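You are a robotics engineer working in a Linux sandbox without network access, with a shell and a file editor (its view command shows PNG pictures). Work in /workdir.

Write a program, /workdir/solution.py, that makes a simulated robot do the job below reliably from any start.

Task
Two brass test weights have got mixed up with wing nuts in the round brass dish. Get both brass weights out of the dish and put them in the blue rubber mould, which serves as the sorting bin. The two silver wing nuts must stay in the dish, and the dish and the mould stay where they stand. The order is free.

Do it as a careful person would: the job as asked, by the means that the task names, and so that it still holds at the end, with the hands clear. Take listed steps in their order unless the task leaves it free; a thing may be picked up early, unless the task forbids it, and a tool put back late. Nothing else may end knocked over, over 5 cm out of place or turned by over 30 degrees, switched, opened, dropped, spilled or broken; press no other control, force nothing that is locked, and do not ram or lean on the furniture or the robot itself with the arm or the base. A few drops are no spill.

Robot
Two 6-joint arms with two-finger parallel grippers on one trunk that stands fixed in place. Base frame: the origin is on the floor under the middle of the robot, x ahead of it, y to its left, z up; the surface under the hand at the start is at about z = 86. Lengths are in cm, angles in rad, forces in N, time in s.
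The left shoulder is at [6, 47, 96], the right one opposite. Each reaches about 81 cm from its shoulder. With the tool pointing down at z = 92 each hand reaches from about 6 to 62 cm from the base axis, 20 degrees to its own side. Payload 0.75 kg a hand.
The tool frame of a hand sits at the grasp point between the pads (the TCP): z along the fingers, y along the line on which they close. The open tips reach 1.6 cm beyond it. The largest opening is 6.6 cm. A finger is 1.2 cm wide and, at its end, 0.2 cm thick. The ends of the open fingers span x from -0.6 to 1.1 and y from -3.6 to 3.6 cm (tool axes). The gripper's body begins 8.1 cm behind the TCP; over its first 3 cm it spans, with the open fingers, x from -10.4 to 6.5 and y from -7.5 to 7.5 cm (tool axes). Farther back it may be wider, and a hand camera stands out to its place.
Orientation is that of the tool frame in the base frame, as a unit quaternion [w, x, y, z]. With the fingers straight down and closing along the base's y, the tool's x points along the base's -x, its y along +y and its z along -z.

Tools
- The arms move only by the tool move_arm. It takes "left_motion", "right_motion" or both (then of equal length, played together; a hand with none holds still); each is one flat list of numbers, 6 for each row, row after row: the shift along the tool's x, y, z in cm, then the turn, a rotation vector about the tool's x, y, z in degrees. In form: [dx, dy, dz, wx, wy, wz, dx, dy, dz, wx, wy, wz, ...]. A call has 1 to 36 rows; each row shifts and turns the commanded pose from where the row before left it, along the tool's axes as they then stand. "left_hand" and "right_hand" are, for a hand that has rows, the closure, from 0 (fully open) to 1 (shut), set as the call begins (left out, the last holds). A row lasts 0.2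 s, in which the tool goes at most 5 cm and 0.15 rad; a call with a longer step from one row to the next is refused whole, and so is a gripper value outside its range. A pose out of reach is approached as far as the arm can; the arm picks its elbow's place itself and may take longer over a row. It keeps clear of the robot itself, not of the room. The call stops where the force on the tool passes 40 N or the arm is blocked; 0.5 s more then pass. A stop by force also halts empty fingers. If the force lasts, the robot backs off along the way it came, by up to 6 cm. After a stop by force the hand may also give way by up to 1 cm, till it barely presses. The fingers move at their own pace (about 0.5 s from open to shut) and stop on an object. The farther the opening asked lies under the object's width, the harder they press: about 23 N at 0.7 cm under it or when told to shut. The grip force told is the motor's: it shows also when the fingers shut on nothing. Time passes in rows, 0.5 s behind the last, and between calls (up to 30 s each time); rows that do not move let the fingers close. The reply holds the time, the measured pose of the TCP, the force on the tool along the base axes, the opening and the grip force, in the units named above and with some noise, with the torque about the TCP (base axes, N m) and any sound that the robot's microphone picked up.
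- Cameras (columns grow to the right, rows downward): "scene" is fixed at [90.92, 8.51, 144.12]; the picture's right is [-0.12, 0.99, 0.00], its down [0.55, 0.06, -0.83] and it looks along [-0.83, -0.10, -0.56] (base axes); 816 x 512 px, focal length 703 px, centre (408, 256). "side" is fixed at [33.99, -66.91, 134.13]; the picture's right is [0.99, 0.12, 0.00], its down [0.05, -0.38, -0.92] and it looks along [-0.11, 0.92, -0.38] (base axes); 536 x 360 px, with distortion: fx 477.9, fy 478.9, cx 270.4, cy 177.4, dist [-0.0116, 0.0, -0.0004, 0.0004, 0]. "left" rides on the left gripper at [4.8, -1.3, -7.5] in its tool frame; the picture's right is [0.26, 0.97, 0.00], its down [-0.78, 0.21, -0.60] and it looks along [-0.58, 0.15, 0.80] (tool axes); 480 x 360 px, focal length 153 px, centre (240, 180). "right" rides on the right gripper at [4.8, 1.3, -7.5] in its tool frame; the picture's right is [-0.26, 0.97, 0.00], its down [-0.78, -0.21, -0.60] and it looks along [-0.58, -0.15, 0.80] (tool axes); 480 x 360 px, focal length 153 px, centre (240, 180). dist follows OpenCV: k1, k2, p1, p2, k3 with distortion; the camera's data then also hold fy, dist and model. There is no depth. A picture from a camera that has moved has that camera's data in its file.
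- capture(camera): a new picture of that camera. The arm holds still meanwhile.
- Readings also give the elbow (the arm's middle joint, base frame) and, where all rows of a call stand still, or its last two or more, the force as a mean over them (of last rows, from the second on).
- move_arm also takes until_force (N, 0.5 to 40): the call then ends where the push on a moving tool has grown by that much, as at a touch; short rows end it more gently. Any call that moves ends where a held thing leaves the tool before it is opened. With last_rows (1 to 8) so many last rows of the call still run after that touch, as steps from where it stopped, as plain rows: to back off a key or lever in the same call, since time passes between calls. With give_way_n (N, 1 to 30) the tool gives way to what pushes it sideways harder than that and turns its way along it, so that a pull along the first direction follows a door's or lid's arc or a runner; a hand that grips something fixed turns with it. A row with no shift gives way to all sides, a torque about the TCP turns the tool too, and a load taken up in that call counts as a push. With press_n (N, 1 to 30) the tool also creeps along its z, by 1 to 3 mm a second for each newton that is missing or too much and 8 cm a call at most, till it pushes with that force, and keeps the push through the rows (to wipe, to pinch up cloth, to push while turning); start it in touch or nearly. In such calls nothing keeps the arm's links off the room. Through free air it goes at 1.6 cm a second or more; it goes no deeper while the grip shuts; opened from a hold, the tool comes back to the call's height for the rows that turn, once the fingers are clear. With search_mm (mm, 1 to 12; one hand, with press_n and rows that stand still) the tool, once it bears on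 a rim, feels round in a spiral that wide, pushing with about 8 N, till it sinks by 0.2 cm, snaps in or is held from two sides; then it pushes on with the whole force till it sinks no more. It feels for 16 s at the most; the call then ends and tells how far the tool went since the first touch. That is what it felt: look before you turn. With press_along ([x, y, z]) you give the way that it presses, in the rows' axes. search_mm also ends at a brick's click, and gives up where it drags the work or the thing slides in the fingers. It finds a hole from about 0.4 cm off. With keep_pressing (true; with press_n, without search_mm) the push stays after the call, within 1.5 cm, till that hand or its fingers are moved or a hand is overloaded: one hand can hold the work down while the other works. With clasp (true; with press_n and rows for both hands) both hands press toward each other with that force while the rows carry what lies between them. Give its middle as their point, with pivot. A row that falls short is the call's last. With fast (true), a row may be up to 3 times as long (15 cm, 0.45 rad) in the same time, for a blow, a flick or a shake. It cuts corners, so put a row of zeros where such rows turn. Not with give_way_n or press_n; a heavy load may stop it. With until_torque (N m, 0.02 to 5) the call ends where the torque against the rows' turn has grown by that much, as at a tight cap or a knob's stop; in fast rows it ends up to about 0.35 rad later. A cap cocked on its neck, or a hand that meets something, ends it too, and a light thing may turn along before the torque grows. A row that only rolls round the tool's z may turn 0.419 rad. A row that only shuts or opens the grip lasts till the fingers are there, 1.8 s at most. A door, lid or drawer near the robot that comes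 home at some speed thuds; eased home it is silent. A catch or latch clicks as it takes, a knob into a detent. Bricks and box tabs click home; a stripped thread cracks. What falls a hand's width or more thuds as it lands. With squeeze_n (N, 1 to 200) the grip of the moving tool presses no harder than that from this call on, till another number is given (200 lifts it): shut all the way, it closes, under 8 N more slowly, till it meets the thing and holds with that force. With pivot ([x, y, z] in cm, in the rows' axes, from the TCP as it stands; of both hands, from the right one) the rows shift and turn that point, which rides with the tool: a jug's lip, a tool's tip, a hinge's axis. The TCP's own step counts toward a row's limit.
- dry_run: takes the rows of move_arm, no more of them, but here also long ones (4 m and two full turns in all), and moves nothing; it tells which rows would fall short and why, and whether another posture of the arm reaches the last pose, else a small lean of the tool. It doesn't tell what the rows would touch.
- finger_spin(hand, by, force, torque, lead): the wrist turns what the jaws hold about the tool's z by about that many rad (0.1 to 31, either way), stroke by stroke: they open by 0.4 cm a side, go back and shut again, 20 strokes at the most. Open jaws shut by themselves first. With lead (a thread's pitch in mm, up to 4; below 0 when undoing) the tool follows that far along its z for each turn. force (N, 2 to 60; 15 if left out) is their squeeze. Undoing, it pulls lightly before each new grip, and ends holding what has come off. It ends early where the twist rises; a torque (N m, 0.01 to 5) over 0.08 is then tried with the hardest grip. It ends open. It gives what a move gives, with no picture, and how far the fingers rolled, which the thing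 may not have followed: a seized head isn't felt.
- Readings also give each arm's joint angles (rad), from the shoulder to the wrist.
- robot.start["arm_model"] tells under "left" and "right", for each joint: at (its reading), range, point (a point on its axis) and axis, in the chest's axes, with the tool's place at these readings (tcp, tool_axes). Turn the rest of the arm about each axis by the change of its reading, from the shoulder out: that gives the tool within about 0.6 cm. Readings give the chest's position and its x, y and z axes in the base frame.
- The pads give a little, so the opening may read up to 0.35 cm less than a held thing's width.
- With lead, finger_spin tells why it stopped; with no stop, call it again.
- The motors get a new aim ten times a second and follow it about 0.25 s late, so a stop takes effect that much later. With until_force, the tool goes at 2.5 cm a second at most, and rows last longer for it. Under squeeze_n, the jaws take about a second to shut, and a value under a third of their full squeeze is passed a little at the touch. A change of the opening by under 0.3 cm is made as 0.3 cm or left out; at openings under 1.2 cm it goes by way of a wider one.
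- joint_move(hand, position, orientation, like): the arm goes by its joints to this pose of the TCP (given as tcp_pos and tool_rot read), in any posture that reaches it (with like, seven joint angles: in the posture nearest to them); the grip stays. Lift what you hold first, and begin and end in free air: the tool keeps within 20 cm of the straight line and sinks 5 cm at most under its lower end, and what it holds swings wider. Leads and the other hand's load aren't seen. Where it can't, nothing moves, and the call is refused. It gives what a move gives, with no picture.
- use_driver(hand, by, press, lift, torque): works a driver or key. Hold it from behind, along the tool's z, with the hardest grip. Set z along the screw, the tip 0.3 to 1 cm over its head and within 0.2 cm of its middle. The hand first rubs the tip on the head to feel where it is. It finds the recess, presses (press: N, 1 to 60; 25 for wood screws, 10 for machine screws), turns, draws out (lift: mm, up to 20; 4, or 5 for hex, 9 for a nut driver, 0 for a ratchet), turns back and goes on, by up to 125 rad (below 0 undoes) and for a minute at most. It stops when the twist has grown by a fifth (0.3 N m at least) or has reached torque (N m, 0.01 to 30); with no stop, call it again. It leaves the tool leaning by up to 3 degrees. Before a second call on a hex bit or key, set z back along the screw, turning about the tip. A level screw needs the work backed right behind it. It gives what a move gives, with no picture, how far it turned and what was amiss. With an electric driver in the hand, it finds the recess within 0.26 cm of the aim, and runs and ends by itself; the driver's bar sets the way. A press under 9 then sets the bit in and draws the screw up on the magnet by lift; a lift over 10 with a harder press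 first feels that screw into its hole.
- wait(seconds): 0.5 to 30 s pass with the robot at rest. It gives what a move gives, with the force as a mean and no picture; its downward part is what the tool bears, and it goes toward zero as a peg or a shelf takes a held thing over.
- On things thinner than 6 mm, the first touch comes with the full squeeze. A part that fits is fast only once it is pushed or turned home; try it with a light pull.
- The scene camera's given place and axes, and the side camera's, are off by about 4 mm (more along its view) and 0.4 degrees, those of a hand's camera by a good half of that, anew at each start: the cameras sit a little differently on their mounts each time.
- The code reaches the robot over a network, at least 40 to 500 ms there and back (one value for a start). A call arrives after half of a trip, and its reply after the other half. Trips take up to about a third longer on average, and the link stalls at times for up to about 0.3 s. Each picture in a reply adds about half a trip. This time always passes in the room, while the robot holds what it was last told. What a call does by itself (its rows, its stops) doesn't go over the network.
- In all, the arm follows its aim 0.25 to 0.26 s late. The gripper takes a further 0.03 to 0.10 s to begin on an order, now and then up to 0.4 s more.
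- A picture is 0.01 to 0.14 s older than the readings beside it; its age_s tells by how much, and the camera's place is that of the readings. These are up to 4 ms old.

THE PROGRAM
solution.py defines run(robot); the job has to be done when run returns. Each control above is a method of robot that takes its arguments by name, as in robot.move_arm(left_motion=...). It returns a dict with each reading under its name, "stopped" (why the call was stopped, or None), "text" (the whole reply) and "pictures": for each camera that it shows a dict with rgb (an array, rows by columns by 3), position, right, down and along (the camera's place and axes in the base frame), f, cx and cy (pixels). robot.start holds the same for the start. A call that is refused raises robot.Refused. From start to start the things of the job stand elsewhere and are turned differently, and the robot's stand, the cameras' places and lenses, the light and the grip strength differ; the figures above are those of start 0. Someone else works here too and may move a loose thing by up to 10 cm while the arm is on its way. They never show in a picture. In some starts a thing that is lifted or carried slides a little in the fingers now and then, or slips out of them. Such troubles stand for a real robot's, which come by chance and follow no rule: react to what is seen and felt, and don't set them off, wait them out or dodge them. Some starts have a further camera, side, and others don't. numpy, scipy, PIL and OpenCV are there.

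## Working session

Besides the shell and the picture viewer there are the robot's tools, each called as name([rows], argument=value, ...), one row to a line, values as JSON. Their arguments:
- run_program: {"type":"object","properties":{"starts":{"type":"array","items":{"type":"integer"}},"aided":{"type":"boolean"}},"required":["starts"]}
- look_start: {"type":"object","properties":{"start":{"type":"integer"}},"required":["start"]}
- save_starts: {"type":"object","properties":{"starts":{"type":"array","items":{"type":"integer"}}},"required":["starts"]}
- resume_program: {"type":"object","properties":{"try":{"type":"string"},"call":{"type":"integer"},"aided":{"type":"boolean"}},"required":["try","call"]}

Start 0 reads:
clock: 0.0
left_tcp_pos: [27.1, 10.35, 109.52]
left_tool_rot: [-0.003, 0.0, 1.0, 0.007]
left_wrist_force: [-0.1, 0.1, -0.4]
left_ft_torque: [0.06, 0.02, 0.0]
left_gripper_width: 6.59
left_gripper_force: 0.1
left_joint angles: [1.049, 0.25, 0.0, 1.124, 0.0, 1.784, 1.047]
left_elbow: [12.61, 35.6, 123.6]
right_tcp_pos: [31.65, -15.98, 109.55]
right_tool_rot: [-0.004, 0.0, 1.0, -0.005]
right_wrist_force: [-0.1, 0.3, 0.2]
right_ft_torque: [-0.02, 0.03, -0.02]
right_gripper_width: 6.59
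right_gripper_force: 0.1
right_joint angles: [0.88, 0.169, 0.0, 1.236, 0.0, 1.751, 0.88]
right_elbow: [13.01, -38.6, 124.59]
chest position: [-0.0, -0.0, 96.01]
chest axes: [[1.0, 0.0, 0.0], [0.0, 1.0, 0.0], [0.0, 0.0, 1.0]]
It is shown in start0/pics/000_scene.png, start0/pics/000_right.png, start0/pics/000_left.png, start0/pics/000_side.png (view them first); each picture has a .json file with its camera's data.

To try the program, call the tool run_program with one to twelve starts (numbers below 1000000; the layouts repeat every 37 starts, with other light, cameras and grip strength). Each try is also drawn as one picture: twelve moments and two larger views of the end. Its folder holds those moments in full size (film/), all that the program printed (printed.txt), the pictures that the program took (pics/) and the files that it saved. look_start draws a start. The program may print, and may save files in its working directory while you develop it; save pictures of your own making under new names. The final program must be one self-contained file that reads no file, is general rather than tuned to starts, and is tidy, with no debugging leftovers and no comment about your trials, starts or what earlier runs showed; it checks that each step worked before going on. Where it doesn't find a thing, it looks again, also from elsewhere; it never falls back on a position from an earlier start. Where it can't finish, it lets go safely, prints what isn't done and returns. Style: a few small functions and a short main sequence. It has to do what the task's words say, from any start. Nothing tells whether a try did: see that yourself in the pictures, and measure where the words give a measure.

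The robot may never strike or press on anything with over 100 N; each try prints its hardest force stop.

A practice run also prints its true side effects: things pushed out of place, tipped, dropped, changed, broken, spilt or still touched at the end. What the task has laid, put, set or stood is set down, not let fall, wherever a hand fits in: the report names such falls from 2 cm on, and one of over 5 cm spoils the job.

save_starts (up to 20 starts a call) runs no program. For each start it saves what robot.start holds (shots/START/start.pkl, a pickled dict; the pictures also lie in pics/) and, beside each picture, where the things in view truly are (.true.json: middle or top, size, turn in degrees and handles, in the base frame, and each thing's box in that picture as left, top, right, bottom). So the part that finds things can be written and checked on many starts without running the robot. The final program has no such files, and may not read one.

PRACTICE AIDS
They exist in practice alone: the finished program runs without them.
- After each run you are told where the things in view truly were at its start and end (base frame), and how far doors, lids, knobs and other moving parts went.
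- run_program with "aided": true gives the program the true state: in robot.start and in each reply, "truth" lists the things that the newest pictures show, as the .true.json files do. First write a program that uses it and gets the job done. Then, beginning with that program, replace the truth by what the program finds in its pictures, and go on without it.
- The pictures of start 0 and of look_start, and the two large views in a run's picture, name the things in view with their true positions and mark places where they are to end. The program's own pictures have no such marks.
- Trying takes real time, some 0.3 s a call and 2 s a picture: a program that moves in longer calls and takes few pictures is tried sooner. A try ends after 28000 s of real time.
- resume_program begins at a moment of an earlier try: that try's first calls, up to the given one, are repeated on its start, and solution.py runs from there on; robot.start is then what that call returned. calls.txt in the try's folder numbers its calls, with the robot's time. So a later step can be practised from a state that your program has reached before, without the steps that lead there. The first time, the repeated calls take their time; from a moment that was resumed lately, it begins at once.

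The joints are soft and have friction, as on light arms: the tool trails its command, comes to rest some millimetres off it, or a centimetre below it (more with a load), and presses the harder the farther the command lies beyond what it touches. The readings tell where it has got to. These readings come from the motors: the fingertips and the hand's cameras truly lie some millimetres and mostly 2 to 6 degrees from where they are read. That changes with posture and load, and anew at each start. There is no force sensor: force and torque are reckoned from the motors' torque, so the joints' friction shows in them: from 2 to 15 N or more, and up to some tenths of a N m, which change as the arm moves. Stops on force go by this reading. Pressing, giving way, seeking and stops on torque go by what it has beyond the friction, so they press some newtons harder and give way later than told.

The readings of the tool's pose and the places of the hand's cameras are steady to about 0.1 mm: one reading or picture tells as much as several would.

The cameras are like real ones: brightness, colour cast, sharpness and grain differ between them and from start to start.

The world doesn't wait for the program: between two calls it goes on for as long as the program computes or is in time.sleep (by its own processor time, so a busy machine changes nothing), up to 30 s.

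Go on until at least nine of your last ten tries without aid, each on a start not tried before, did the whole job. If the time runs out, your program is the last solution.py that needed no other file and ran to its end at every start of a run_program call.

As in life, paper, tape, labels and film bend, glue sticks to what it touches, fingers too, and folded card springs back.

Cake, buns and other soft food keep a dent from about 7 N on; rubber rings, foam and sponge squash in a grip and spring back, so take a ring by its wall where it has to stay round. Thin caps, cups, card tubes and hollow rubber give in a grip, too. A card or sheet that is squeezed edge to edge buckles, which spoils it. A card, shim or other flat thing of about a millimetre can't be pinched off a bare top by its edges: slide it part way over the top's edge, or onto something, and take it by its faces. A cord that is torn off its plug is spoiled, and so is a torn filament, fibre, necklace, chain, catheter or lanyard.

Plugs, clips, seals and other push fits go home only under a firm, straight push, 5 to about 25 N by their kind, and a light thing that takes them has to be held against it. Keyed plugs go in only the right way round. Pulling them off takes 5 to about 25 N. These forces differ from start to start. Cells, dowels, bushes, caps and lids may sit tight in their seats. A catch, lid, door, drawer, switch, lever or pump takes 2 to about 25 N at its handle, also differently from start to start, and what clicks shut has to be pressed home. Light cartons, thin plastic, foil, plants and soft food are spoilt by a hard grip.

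```bash
cd /workdir; ls -laR . | head -50; cat start0/pics/*.json; nproc; python3 -c "import cv2, scipy, numpy; print(cv2.__version__, scipy.__version__, numpy.__version__)"; pip list 2>/dev/null
```

```text
.:
total 16
drwxr-xr-x  4 agent agent 4096 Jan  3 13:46 .
drwxr-xr-x 22 root  root  4096 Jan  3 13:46 ..
drwxr-xr-x  2 agent agent 4096 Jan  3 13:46 pics
drwxr-xr-x  3 agent agent 4096 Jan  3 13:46 start0

./pics:
total 8
drwxr-xr-x 2 agent agent 4096 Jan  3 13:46 .
drwxr-xr-x 4 agent agent 4096 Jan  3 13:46 ..

./start0:
total 12
drwxr-xr-x 3 agent agent 4096 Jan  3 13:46 .
drwxr-xr-x 4 agent agent 4096 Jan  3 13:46 ..
drwxr-xr-x 2 agent agent 4096 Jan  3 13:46 pics

./start0/pics:
total 1576
drwxr-xr-x 2 agent agent   4096 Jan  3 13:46 .
drwxr-xr-x 3 agent agent   4096 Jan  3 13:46 ..
-rw-r--r-- 1 agent agent    193 Jan  1  1970 000_left.json
-rw-r--r-- 1 agent agent 251300 Jan  1  1970 000_left.png
-rw-r--r-- 1 agent agent    195 Jan  1  1970 000_right.json
-rw-r--r-- 1 agent agent 283453 Jan  1  1970 000_right.png
-rw-r--r-- 1 agent agent    193 Jan  1  1970 000_scene.json
-rw-r--r-- 1 agent agent 709593 Jan  1  1970 000_scene.png
-rw-r--r-- 1 agent agent    272 Jan  1  1970 000_side.json
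-rw-r--r-- 1 agent agent 333157 Jan  1  1970 000_side.png
{"position": [22.47, 9.14, 117.07], "right": [-0.2559, 0.9666, 0.0153], "down": [0.7795, 0.197, 0.5946], "along": [0.5718, 0.164, -0.8039], "f": 152.9, "cx": 240.0, "cy": 180.0, "age_s": 0.023}{"position": [26.99, -14.65, 117.12], "right": [0.2561, 0.9666, -0.0116], "down": [0.78, -0.1995, 0.5931], "along": [0.571, -0.1609, -0.805], "f": 152.9, "cx": 240.0, "cy": 180.0, "age_s": 0.023}{"position": [90.92, 8.51, 144.12], "right": [-0.1167, 0.9932, 0.0], "down": [0.5522, 0.0649, -0.8312], "along": [-0.8255, -0.097, -0.556], "f": 703.4, "cx": 408.0, "cy": 256.0, "age_s": 0.071}{"position": [33.99, -66.91, 134.13], "right": [0.9924, 0.1232, 0.0], "down": [0.0474, -0.3815, -0.9231], "along": [-0.1137, 0.9161, -0.3844], "f": 477.9, "cx": 270.4, "cy": 177.4, "fy": 478.9, "dist": [-0.0116, 0.0, -0.0004, 0.0004, 0], "model": "radial", "age_s": 0.116}2
4.12.0 1.16.1 2.3.5
```

View /workdir/start0/pics/000_scene.png

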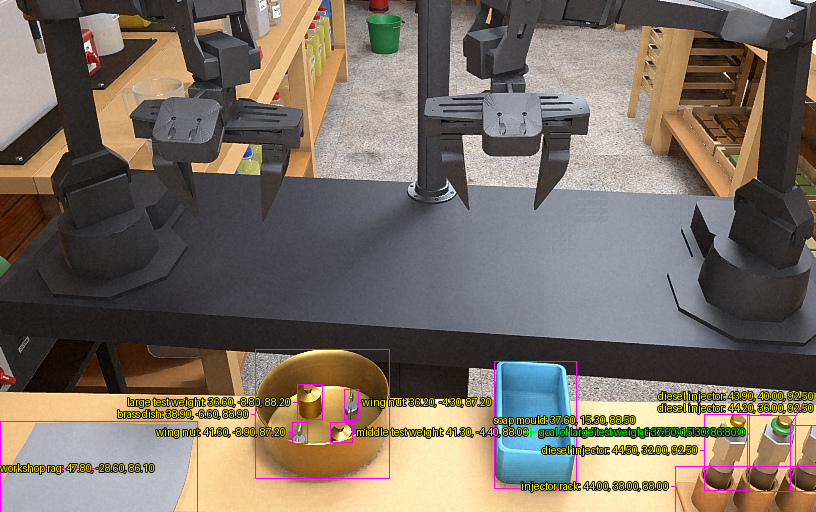

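View /workdir/start0/pics/000_right.png

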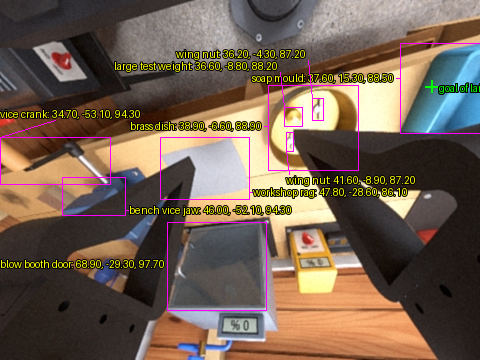

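View /workdir/start0/pics/000_left.png

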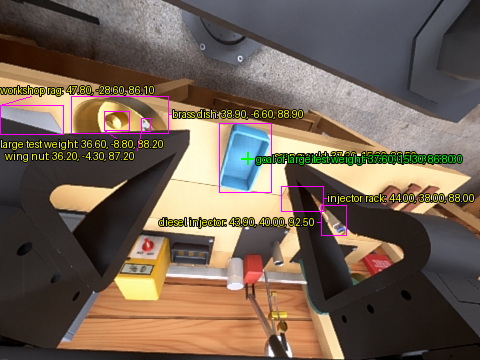

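View /workdir/start0/pics/000_side.png

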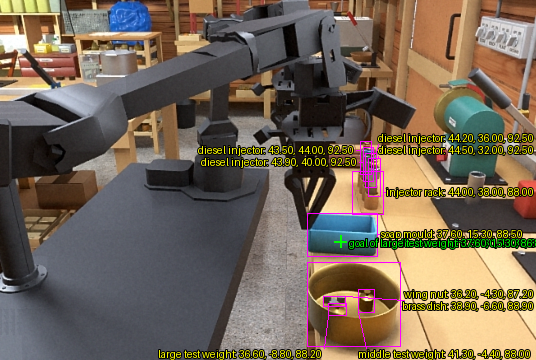

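save_starts(starts=[0,1,2,3,4,5,6,7,8,9,10,11,12,13,14,15,16,17,18,19])

```text
shots/0: start.pkl, pics/000_scene.true.json, pics/000_right.true.json, pics/000_left.true.json, pics/000_side.true.json
shots/1: start.pkl, pics/000_scene.true.json, pics/000_right.true.json, pics/000_left.true.json, pics/000_side.true.json
shots/2: start.pkl, pics/000_scene.true.json, pics/000_right.true.json, pics/000_left.true.json, pics/000_side.true.json
shots/3: start.pkl, pics/000_scene.true.json, pics/000_right.true.json, pics/000_left.true.json, pics/000_side.true.json
shots/4: start.pkl, pics/000_scene.true.json, pics/000_right.true.json, pics/000_left.true.json, pics/000_side.true.json
shots/5: start.pkl, pics/000_scene.true.json, pics/000_right.true.json, pics/000_left.true.json, pics/000_side.true.json
shots/6: start.pkl, pics/000_scene.true.json, pics/000_right.true.json, pics/000_left.true.json, pics/000_side.true.json
shots/7: start.pkl, pics/000_scene.true.json, pics/000_right.true.json, pics/000_left.true.json, pics/000_side.true.json
shots/8: start.pkl, pics/000_scene.true.json, pics/000_right.true.json, pics/000_left.true.json, pics/000_side.true.json
shots/9: start.pkl, pics/000_scene.true.json, pics/000_right.true.json, pics/000_left.true.json, pics/000_side.true.json
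shots/10: start.pkl, pics/000_scene.true.json, pics/000_right.true.json, pics/000_left.true.json, pics/000_side.true.json
shots/11: start.pkl, pics/000_scene.true.json, pics/000_right.true.json, pics/000_left.true.json, pics/000_side.true.json
shots/12: start.pkl, pics/000_scene.true.json, pics/000_right.true.json, pics/000_left.true.json, pics/000_side.true.json
shots/13: start.pkl, pics/000_scene.true.json, pics/000_right.true.json, pics/000_left.true.json, pics/000_side.true.json
shots/14: start.pkl, pics/000_scene.true.json, pics/000_right.true.json, pics/000_left.true.json, pics/000_side.true.json
shots/15: start.pkl, pics/000_scene.true.json, pics/000_right.true.json, pics/000_left.true.json, pics/000_side.true.json
shots/16: start.pkl, pics/000_scene.true.json, pics/000_right.true.json, pics/000_left.true.json, pics/000_side.true.json
shots/17: start.pkl, pics/000_scene.true.json, pics/000_right.true.json, pics/000_left.true.json, pics/000_side.true.json
shots/18: start.pkl, pics/000_scene.true.json, pics/000_right.true.json, pics/000_left.true.json, pics/000_side.true.json
shots/19: start.pkl, pics/000_scene.true.json, pics/000_right.true.json, pics/000_left.true.json, pics/000_side.true.json
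```

```bash
cd /workdir; ls shots/0 shots/0/pics; cat shots/0/pics/000_scene.true.json; python3 -c "
import pickle
s=pickle.load(open('shots/0/start.pkl','rb'))
for k,v in s.items():
    if k!='pictures': print(k,':',v)
for k,v in s['pictures'].items(): print(k,{a:(b if a!='rgb' else b.shape) for a,b in v.items()})
"
```

```text
shots/0:
pics
start.pkl

shots/0/pics:
000_left.json
000_left.png
000_left.true.json
000_right.json
000_right.png
000_right.true.json
000_scene.json
000_scene.png
000_scene.true.json
000_side.json
000_side.png
000_side.true.json
{"time_s": 0.0, "things": [{"name": "middle test weight", "centre": [41.3, -4.4, 88.0], "size": [2.2, 2.2, 3.2], "yaw": 5.0, "tilt": 0, "foot_top_z": [86.4, 89.6], "box": [330, 422, 352, 442]}, {"name": "soap mould", "centre": [37.6, 15.3, 88.5], "size": [13.0, 7.5, 5.0], "yaw": 1.0, "tilt": 0, "foot_top_z": [86.0, 91.0], "box": [494, 361, 576, 488]}, {"name": "large test weight", "centre": [36.6, -8.8, 88.2], "size": [2.6, 2.6, 3.6], "yaw": 5.0, "tilt": 0, "foot_top_z": [86.4, 90.0], "box": [297, 384, 322, 419]}, {"name": "brass dish", "centre": [38.9, -6.6, 88.9], "size": [13.8, 13.5, 5.7], "yaw": 5.0, "tilt": 0, "foot_top_z": [86.0, 91.7], "box": [255, 349, 389, 478]}, {"name": "wing nut", "centre": [41.6, -8.9, 87.2], "size": [3.5, 1.6, 1.7], "yaw": 5.0, "tilt": 0, "foot_top_z": [86.4, 88.1], "box": [292, 422, 307, 443]}, {"name": "wing nut", "centre": [36.2, -4.3, 87.2], "size": [3.5, 1.6, 1.7], "yaw": 5.0, "tilt": 0, "foot_top_z": [86.4, 88.1], "box": [344, 389, 358, 420]}, {"name": "workshop rag", "centre": [47.8, -28.6, 86.1], "corners": [[54.0, -19.1, 86.1], [39.4, -20.9, 86.2], [41.4, -38.5, 86.1], [56.0, -36.6, 86.1]], "top_z": 86.2, "own_corners": [[41.4, -38.5, 86.1], [56.0, -36.6, 86.1], [54.0, -19.1, 86.1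], [39.4, -20.9, 86.2]], "lies_open": 1.0, "box": [0, 421, 197, 512]}, {"name": "diesel injector", "centre": [44.5, 32.0, 92.5], "size": [2.3, 2.7, 11.1], "yaw": 5.0, "tilt": 0, "foot_top_z": [87.0, 98.1], "box": [704, 414, 749, 490]}, {"name": "diesel injector", "centre": [44.2, 36.0, 92.5], "size": [2.3, 2.7, 11.1], "yaw": 5.0, "tilt": 0, "foot_top_z": [87.0, 98.1], "box": [747, 415, 795, 491]}, {"name": "diesel injector", "centre": [43.9, 40.0, 92.5], "size": [2.3, 2.7, 11.1], "yaw": 5.0, "tilt": 0, "foot_top_z": [87.0, 98.1], "box": [790, 425, 816, 491]}, {"name": "injector rack", "centre": [44.0, 38.0, 88.0], "size": [5.0, 17.0, 4.1], "yaw": 5.0, "tilt": 0, "foot_top_z": [86.0, 90.1], "box": [675, 466, 816, 512]}, {"name": "vice crank", "centre": [34.7, -53.1, 94.3], "handles": [[29.9, -53.5, 98.0]], "moves": "turns", "axis": [-1.0, -0.08, 0.0], "pivot": [37.1, -52.9, 90.0], "now": 0.0, "shut_open": [0.0, 360.0]}, {"name": "diesel injector", "centre": [43.5, 44.0, 92.5], "size": [2.3, 2.7, 11.1], "yaw": 5.0, "tilt": 0, "foot_top_z": [87.0, 98.1]}, {"name": "blow booth door", "centre": [68.9, -29.3, 97.7], "handles": [[65.5, -38.5, 97.7]], "moves": "turns", "axis": [0.0, 0.0, -1.0], "pivot": [67.2, -17.3, 97.7], "now": 0.0, "shut_open": [0.0, 105.0]}, {"name": "bench vice jaw", "centre": [46.0, -52.1, 94.3], "moves": "slides", "axis": [1.0, 0.08, 0.0], "now": 0.0, "shut_open": [0.0, 5.6]}]}stopped : None
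text : clock: 0.0
left_tcp_pos: [27.1, 10.35, 109.52]
left_tool_rot: [-0.003, 0.0, 1.0, 0.007]
left_wrist_force: [-0.1, 0.1, -0.4]
left_ft_torque: [0.06, 0.02, 0.0]
left_gripper_width: 6.59
left_gripper_force: 0.1
left_joint angles: [1.049, 0.25, 0.0, 1.124, 0.0, 1.784, 1.047]
left_elbow: [12.61, 35.6, 123.6]
right_tcp_pos: [31.65, -15.98, 109.55]
right_tool_rot: [-0.004, 0.0, 1.0, -0.005]
right_wrist_force: [-0.1, 0.3, 0.2]
right_ft_torque: [-0.02, 0.03, -0.02]
right_gripper_width: 6.59
right_gripper_force: 0.1
right_joint angles: [0.88, 0.169, 0.0, 1.236, 0.0, 1.751, 0.88]
right_elbow: [13.01, -38.6, 124.59]
chest position: [-0.0, -0.0, 96.01]
chest axes: [[1.0, 0.0, 0.0], [0.0, 1.0, 0.0], [0.0, 0.0, 1.0]]
clock : 0.0
left_tcp_pos : [27.1, 10.35, 109.52]
left_tool_rot : [-0.003, 0.0, 1.0, 0.007]
left_wrist_force : [-0.1, 0.1, -0.4]
left_ft_torque : [0.06, 0.02, 0.0]
left_gripper_width : 6.59
left_gripper_force : 0.1
left_joint angles : [1.049, 0.25, 0.0, 1.124, 0.0, 1.784, 1.047]
left_elbow : [12.61, 35.6, 123.6]
right_tcp_pos : [31.65, -15.98, 109.55]
right_tool_rot : [-0.004, 0.0, 1.0, -0.005]
right_wrist_force : [-0.1, 0.3, 0.2]
right_ft_torque : [-0.02, 0.03, -0.02]
right_gripper_width : 6.59
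right_gripper_force : 0.1
right_joint angles : [0.88, 0.169, 0.0, 1.236, 0.0, 1.751, 0.88]
right_elbow : [13.01, -38.6, 124.59]
chest position : [-0.0, -0.0, 96.01]
chest axes : [[1.0, 0.0, 0.0], [0.0, 1.0, 0.0], [0.0, 0.0, 1.0]]
arm_model : {'left': {'at': [1.04824, 0.24941, 0.0, 1.12417, 0.0, 1.78373, 1.04702], 'range': [[-3.05433, 3.05433], [-1.81514, 1.22173], [0.0, 0.0], [0.03491, 3.10669], [-3.05433, 3.05433], [-1.8326, 2.19911], [-3.05433, 3.05433]], 'point': [[6.0, 47.0, -4.8], [6.0, 47.0, 0.0], [6.0, 47.0, 0.0], [12.58, 35.58, 27.6], [22.37, 18.59, 31.52], [27.26, 10.09, 33.48], [27.18, 10.23, 23.01]], 'axis': [[0.0, 0.0, -1.0], [0.8665, 0.4991, 0.0], [0.0, 0.0, 0.0], [0.8665, 0.4991, 0.0], [-0.4895, 0.8497, -0.1959], [0.8665, 0.4991, 0.0], [0.0079, -0.0135, 0.9999]], 'slides': [False, False, False, False, False, False, False], 'tcp': [27.11, 10.36, 13.51], 'tool_axes': [[-1.0, 0.0003, 0.0071], [0.0004, 0.9999, 0.0135], [-0.0071, 0.0135, -0.9999]]}, 'right': {'at': [0.88, 0.16912, 0.0, 1.23569, -0.00017, 1.75039, 0.87965], 'range': [[-3.05433, 3.05433], [-1.81514, 1.22173], [0.0, 0.0], [0.03491, 3.10669], [-3.05433, 3.05433], [-1.8326, 2.19911], [-3.05433, 3.05433]], 'point': [[6.0, -47.0, -4.81], [6.0, -47.0, 0.0], [6.0, -47.0, 0.0], [12.96, -38.58, 28.57], [25.53, -23.38, 31.87], [31.81, -15.78, 33.52], [31.72, -15.89, 23.05]], 'axis': [[0.0, 0.0, 1.0], [-0.7707, 0.6372, 0.0], [0.0, 0.0, 0.0], [-0.7707, 0.6372, 0.0], [0.6284, 0.7602, 0.1651], [-0.7707, 0.6372, -0.0001], [-0.0087, -0.0106, -0.9999]], 'slides': [False, False, False, False, False, False, False], 'tcp': [31.65, -15.99, 13.55], 'tool_axes': [[-1.0, 0.0006, 0.0079], [0.0005, 0.9999, -0.0106], [-0.0079, -0.0106, -0.9999]]}}
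scene {'position': array([ 90.92,   8.51, 144.12]), 'right': array([-0.1167,  0.9932,  0.    ]), 'down': array([ 0.5522,  0.0649, -0.8312]), 'along': array([-0.8255, -0.097 , -0.556 ]), 'f': 703.4, 'cx': 408.0, 'cy': 256.0, 'age_s': 0.071, 'rgb': (512, 816, 3)}
right {'position': array([ 26.99, -14.65, 117.12]), 'right': array([ 0.2561,  0.9666, -0.0116]), 'down': array([ 0.78  , -0.1995,  0.5931]), 'along': array([ 0.571 , -0.1609, -0.805 ]), 'f': 152.9, 'cx': 240.0, 'cy': 180.0, 'age_s': 0.023, 'rgb': (360, 480, 3)}
left {'position': array([ 22.47,   9.14, 117.07]), 'right': array([-0.2559,  0.9666,  0.0153]), 'down': array([0.7795, 0.197 , 0.5946]), 'along': array([ 0.5718,  0.164 , -0.8039]), 'f': 152.9, 'cx': 240.0, 'cy': 180.0, 'age_s': 0.023, 'rgb': (360, 480, 3)}
side {'position': array([ 33.99, -66.91, 134.13]), 'right': array([0.9924, 0.1232, 0.    ]), 'down': array([ 0.0474, -0.3815, -0.9231]), 'along': array([-0.1137,  0.9161, -0.3844]), 'f': 477.9, 'cx': 270.4, 'cy': 177.4, 'fy': 478.9, 'dist': array([-0.0116,  0.    , -0.0004,  0.0004,  0.    ]), 'model': 'radial', 'age_s': 0.116, 'rgb': (360, 536, 3)}
```

save_starts(starts=[20,21,22,23,24,25,26,27,28,29,30,31,32,33,34,35,36])

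```text
shots/20: start.pkl, pics/000_scene.true.json, pics/000_right.true.json, pics/000_left.true.json, pics/000_side.true.json
shots/21: start.pkl, pics/000_scene.true.json, pics/000_right.true.json, pics/000_left.true.json, pics/000_side.true.json
shots/22: start.pkl, pics/000_scene.true.json, pics/000_right.true.json, pics/000_left.true.json, pics/000_side.true.json
shots/23: start.pkl, pics/000_scene.true.json, pics/000_right.true.json, pics/000_left.true.json, pics/000_side.true.json
shots/24: start.pkl, pics/000_scene.true.json, pics/000_right.true.json, pics/000_left.true.json, pics/000_side.true.json
shots/25: start.pkl, pics/000_scene.true.json, pics/000_right.true.json, pics/000_left.true.json, pics/000_side.true.json
shots/26: start.pkl, pics/000_scene.true.json, pics/000_right.true.json, pics/000_left.true.json, pics/000_side.true.json
shots/27: start.pkl, pics/000_scene.true.json, pics/000_right.true.json, pics/000_left.true.json, pics/000_side.true.json
shots/28: start.pkl, pics/000_scene.true.json, pics/000_right.true.json, pics/000_left.true.json, pics/000_side.true.json
shots/29: start.pkl, pics/000_scene.true.json, pics/000_right.true.json, pics/000_left.true.json, pics/000_side.true.json
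shots/30: start.pkl, pics/000_scene.true.json, pics/000_right.true.json, pics/000_left.true.json, pics/000_side.true.json
shots/31: start.pkl, pics/000_scene.true.json, pics/000_right.true.json, pics/000_left.true.json, pics/000_side.true.json
shots/32: start.pkl, pics/000_scene.true.json, pics/000_right.true.json, pics/000_left.true.json, pics/000_side.true.json
shots/33: start.pkl, pics/000_scene.true.json, pics/000_right.true.json, pics/000_left.true.json, pics/000_side.true.json
shots/34: start.pkl, pics/000_scene.true.json, pics/000_right.true.json, pics/000_left.true.json, pics/000_side.true.json
shots/35: start.pkl, pics/000_scene.true.json, pics/000_right.true.json, pics/000_left.true.json, pics/000_side.true.json
shots/36: start.pkl, pics/000_scene.true.json, pics/000_right.true.json, pics/000_left.true.json, pics/000_side.true.json
```

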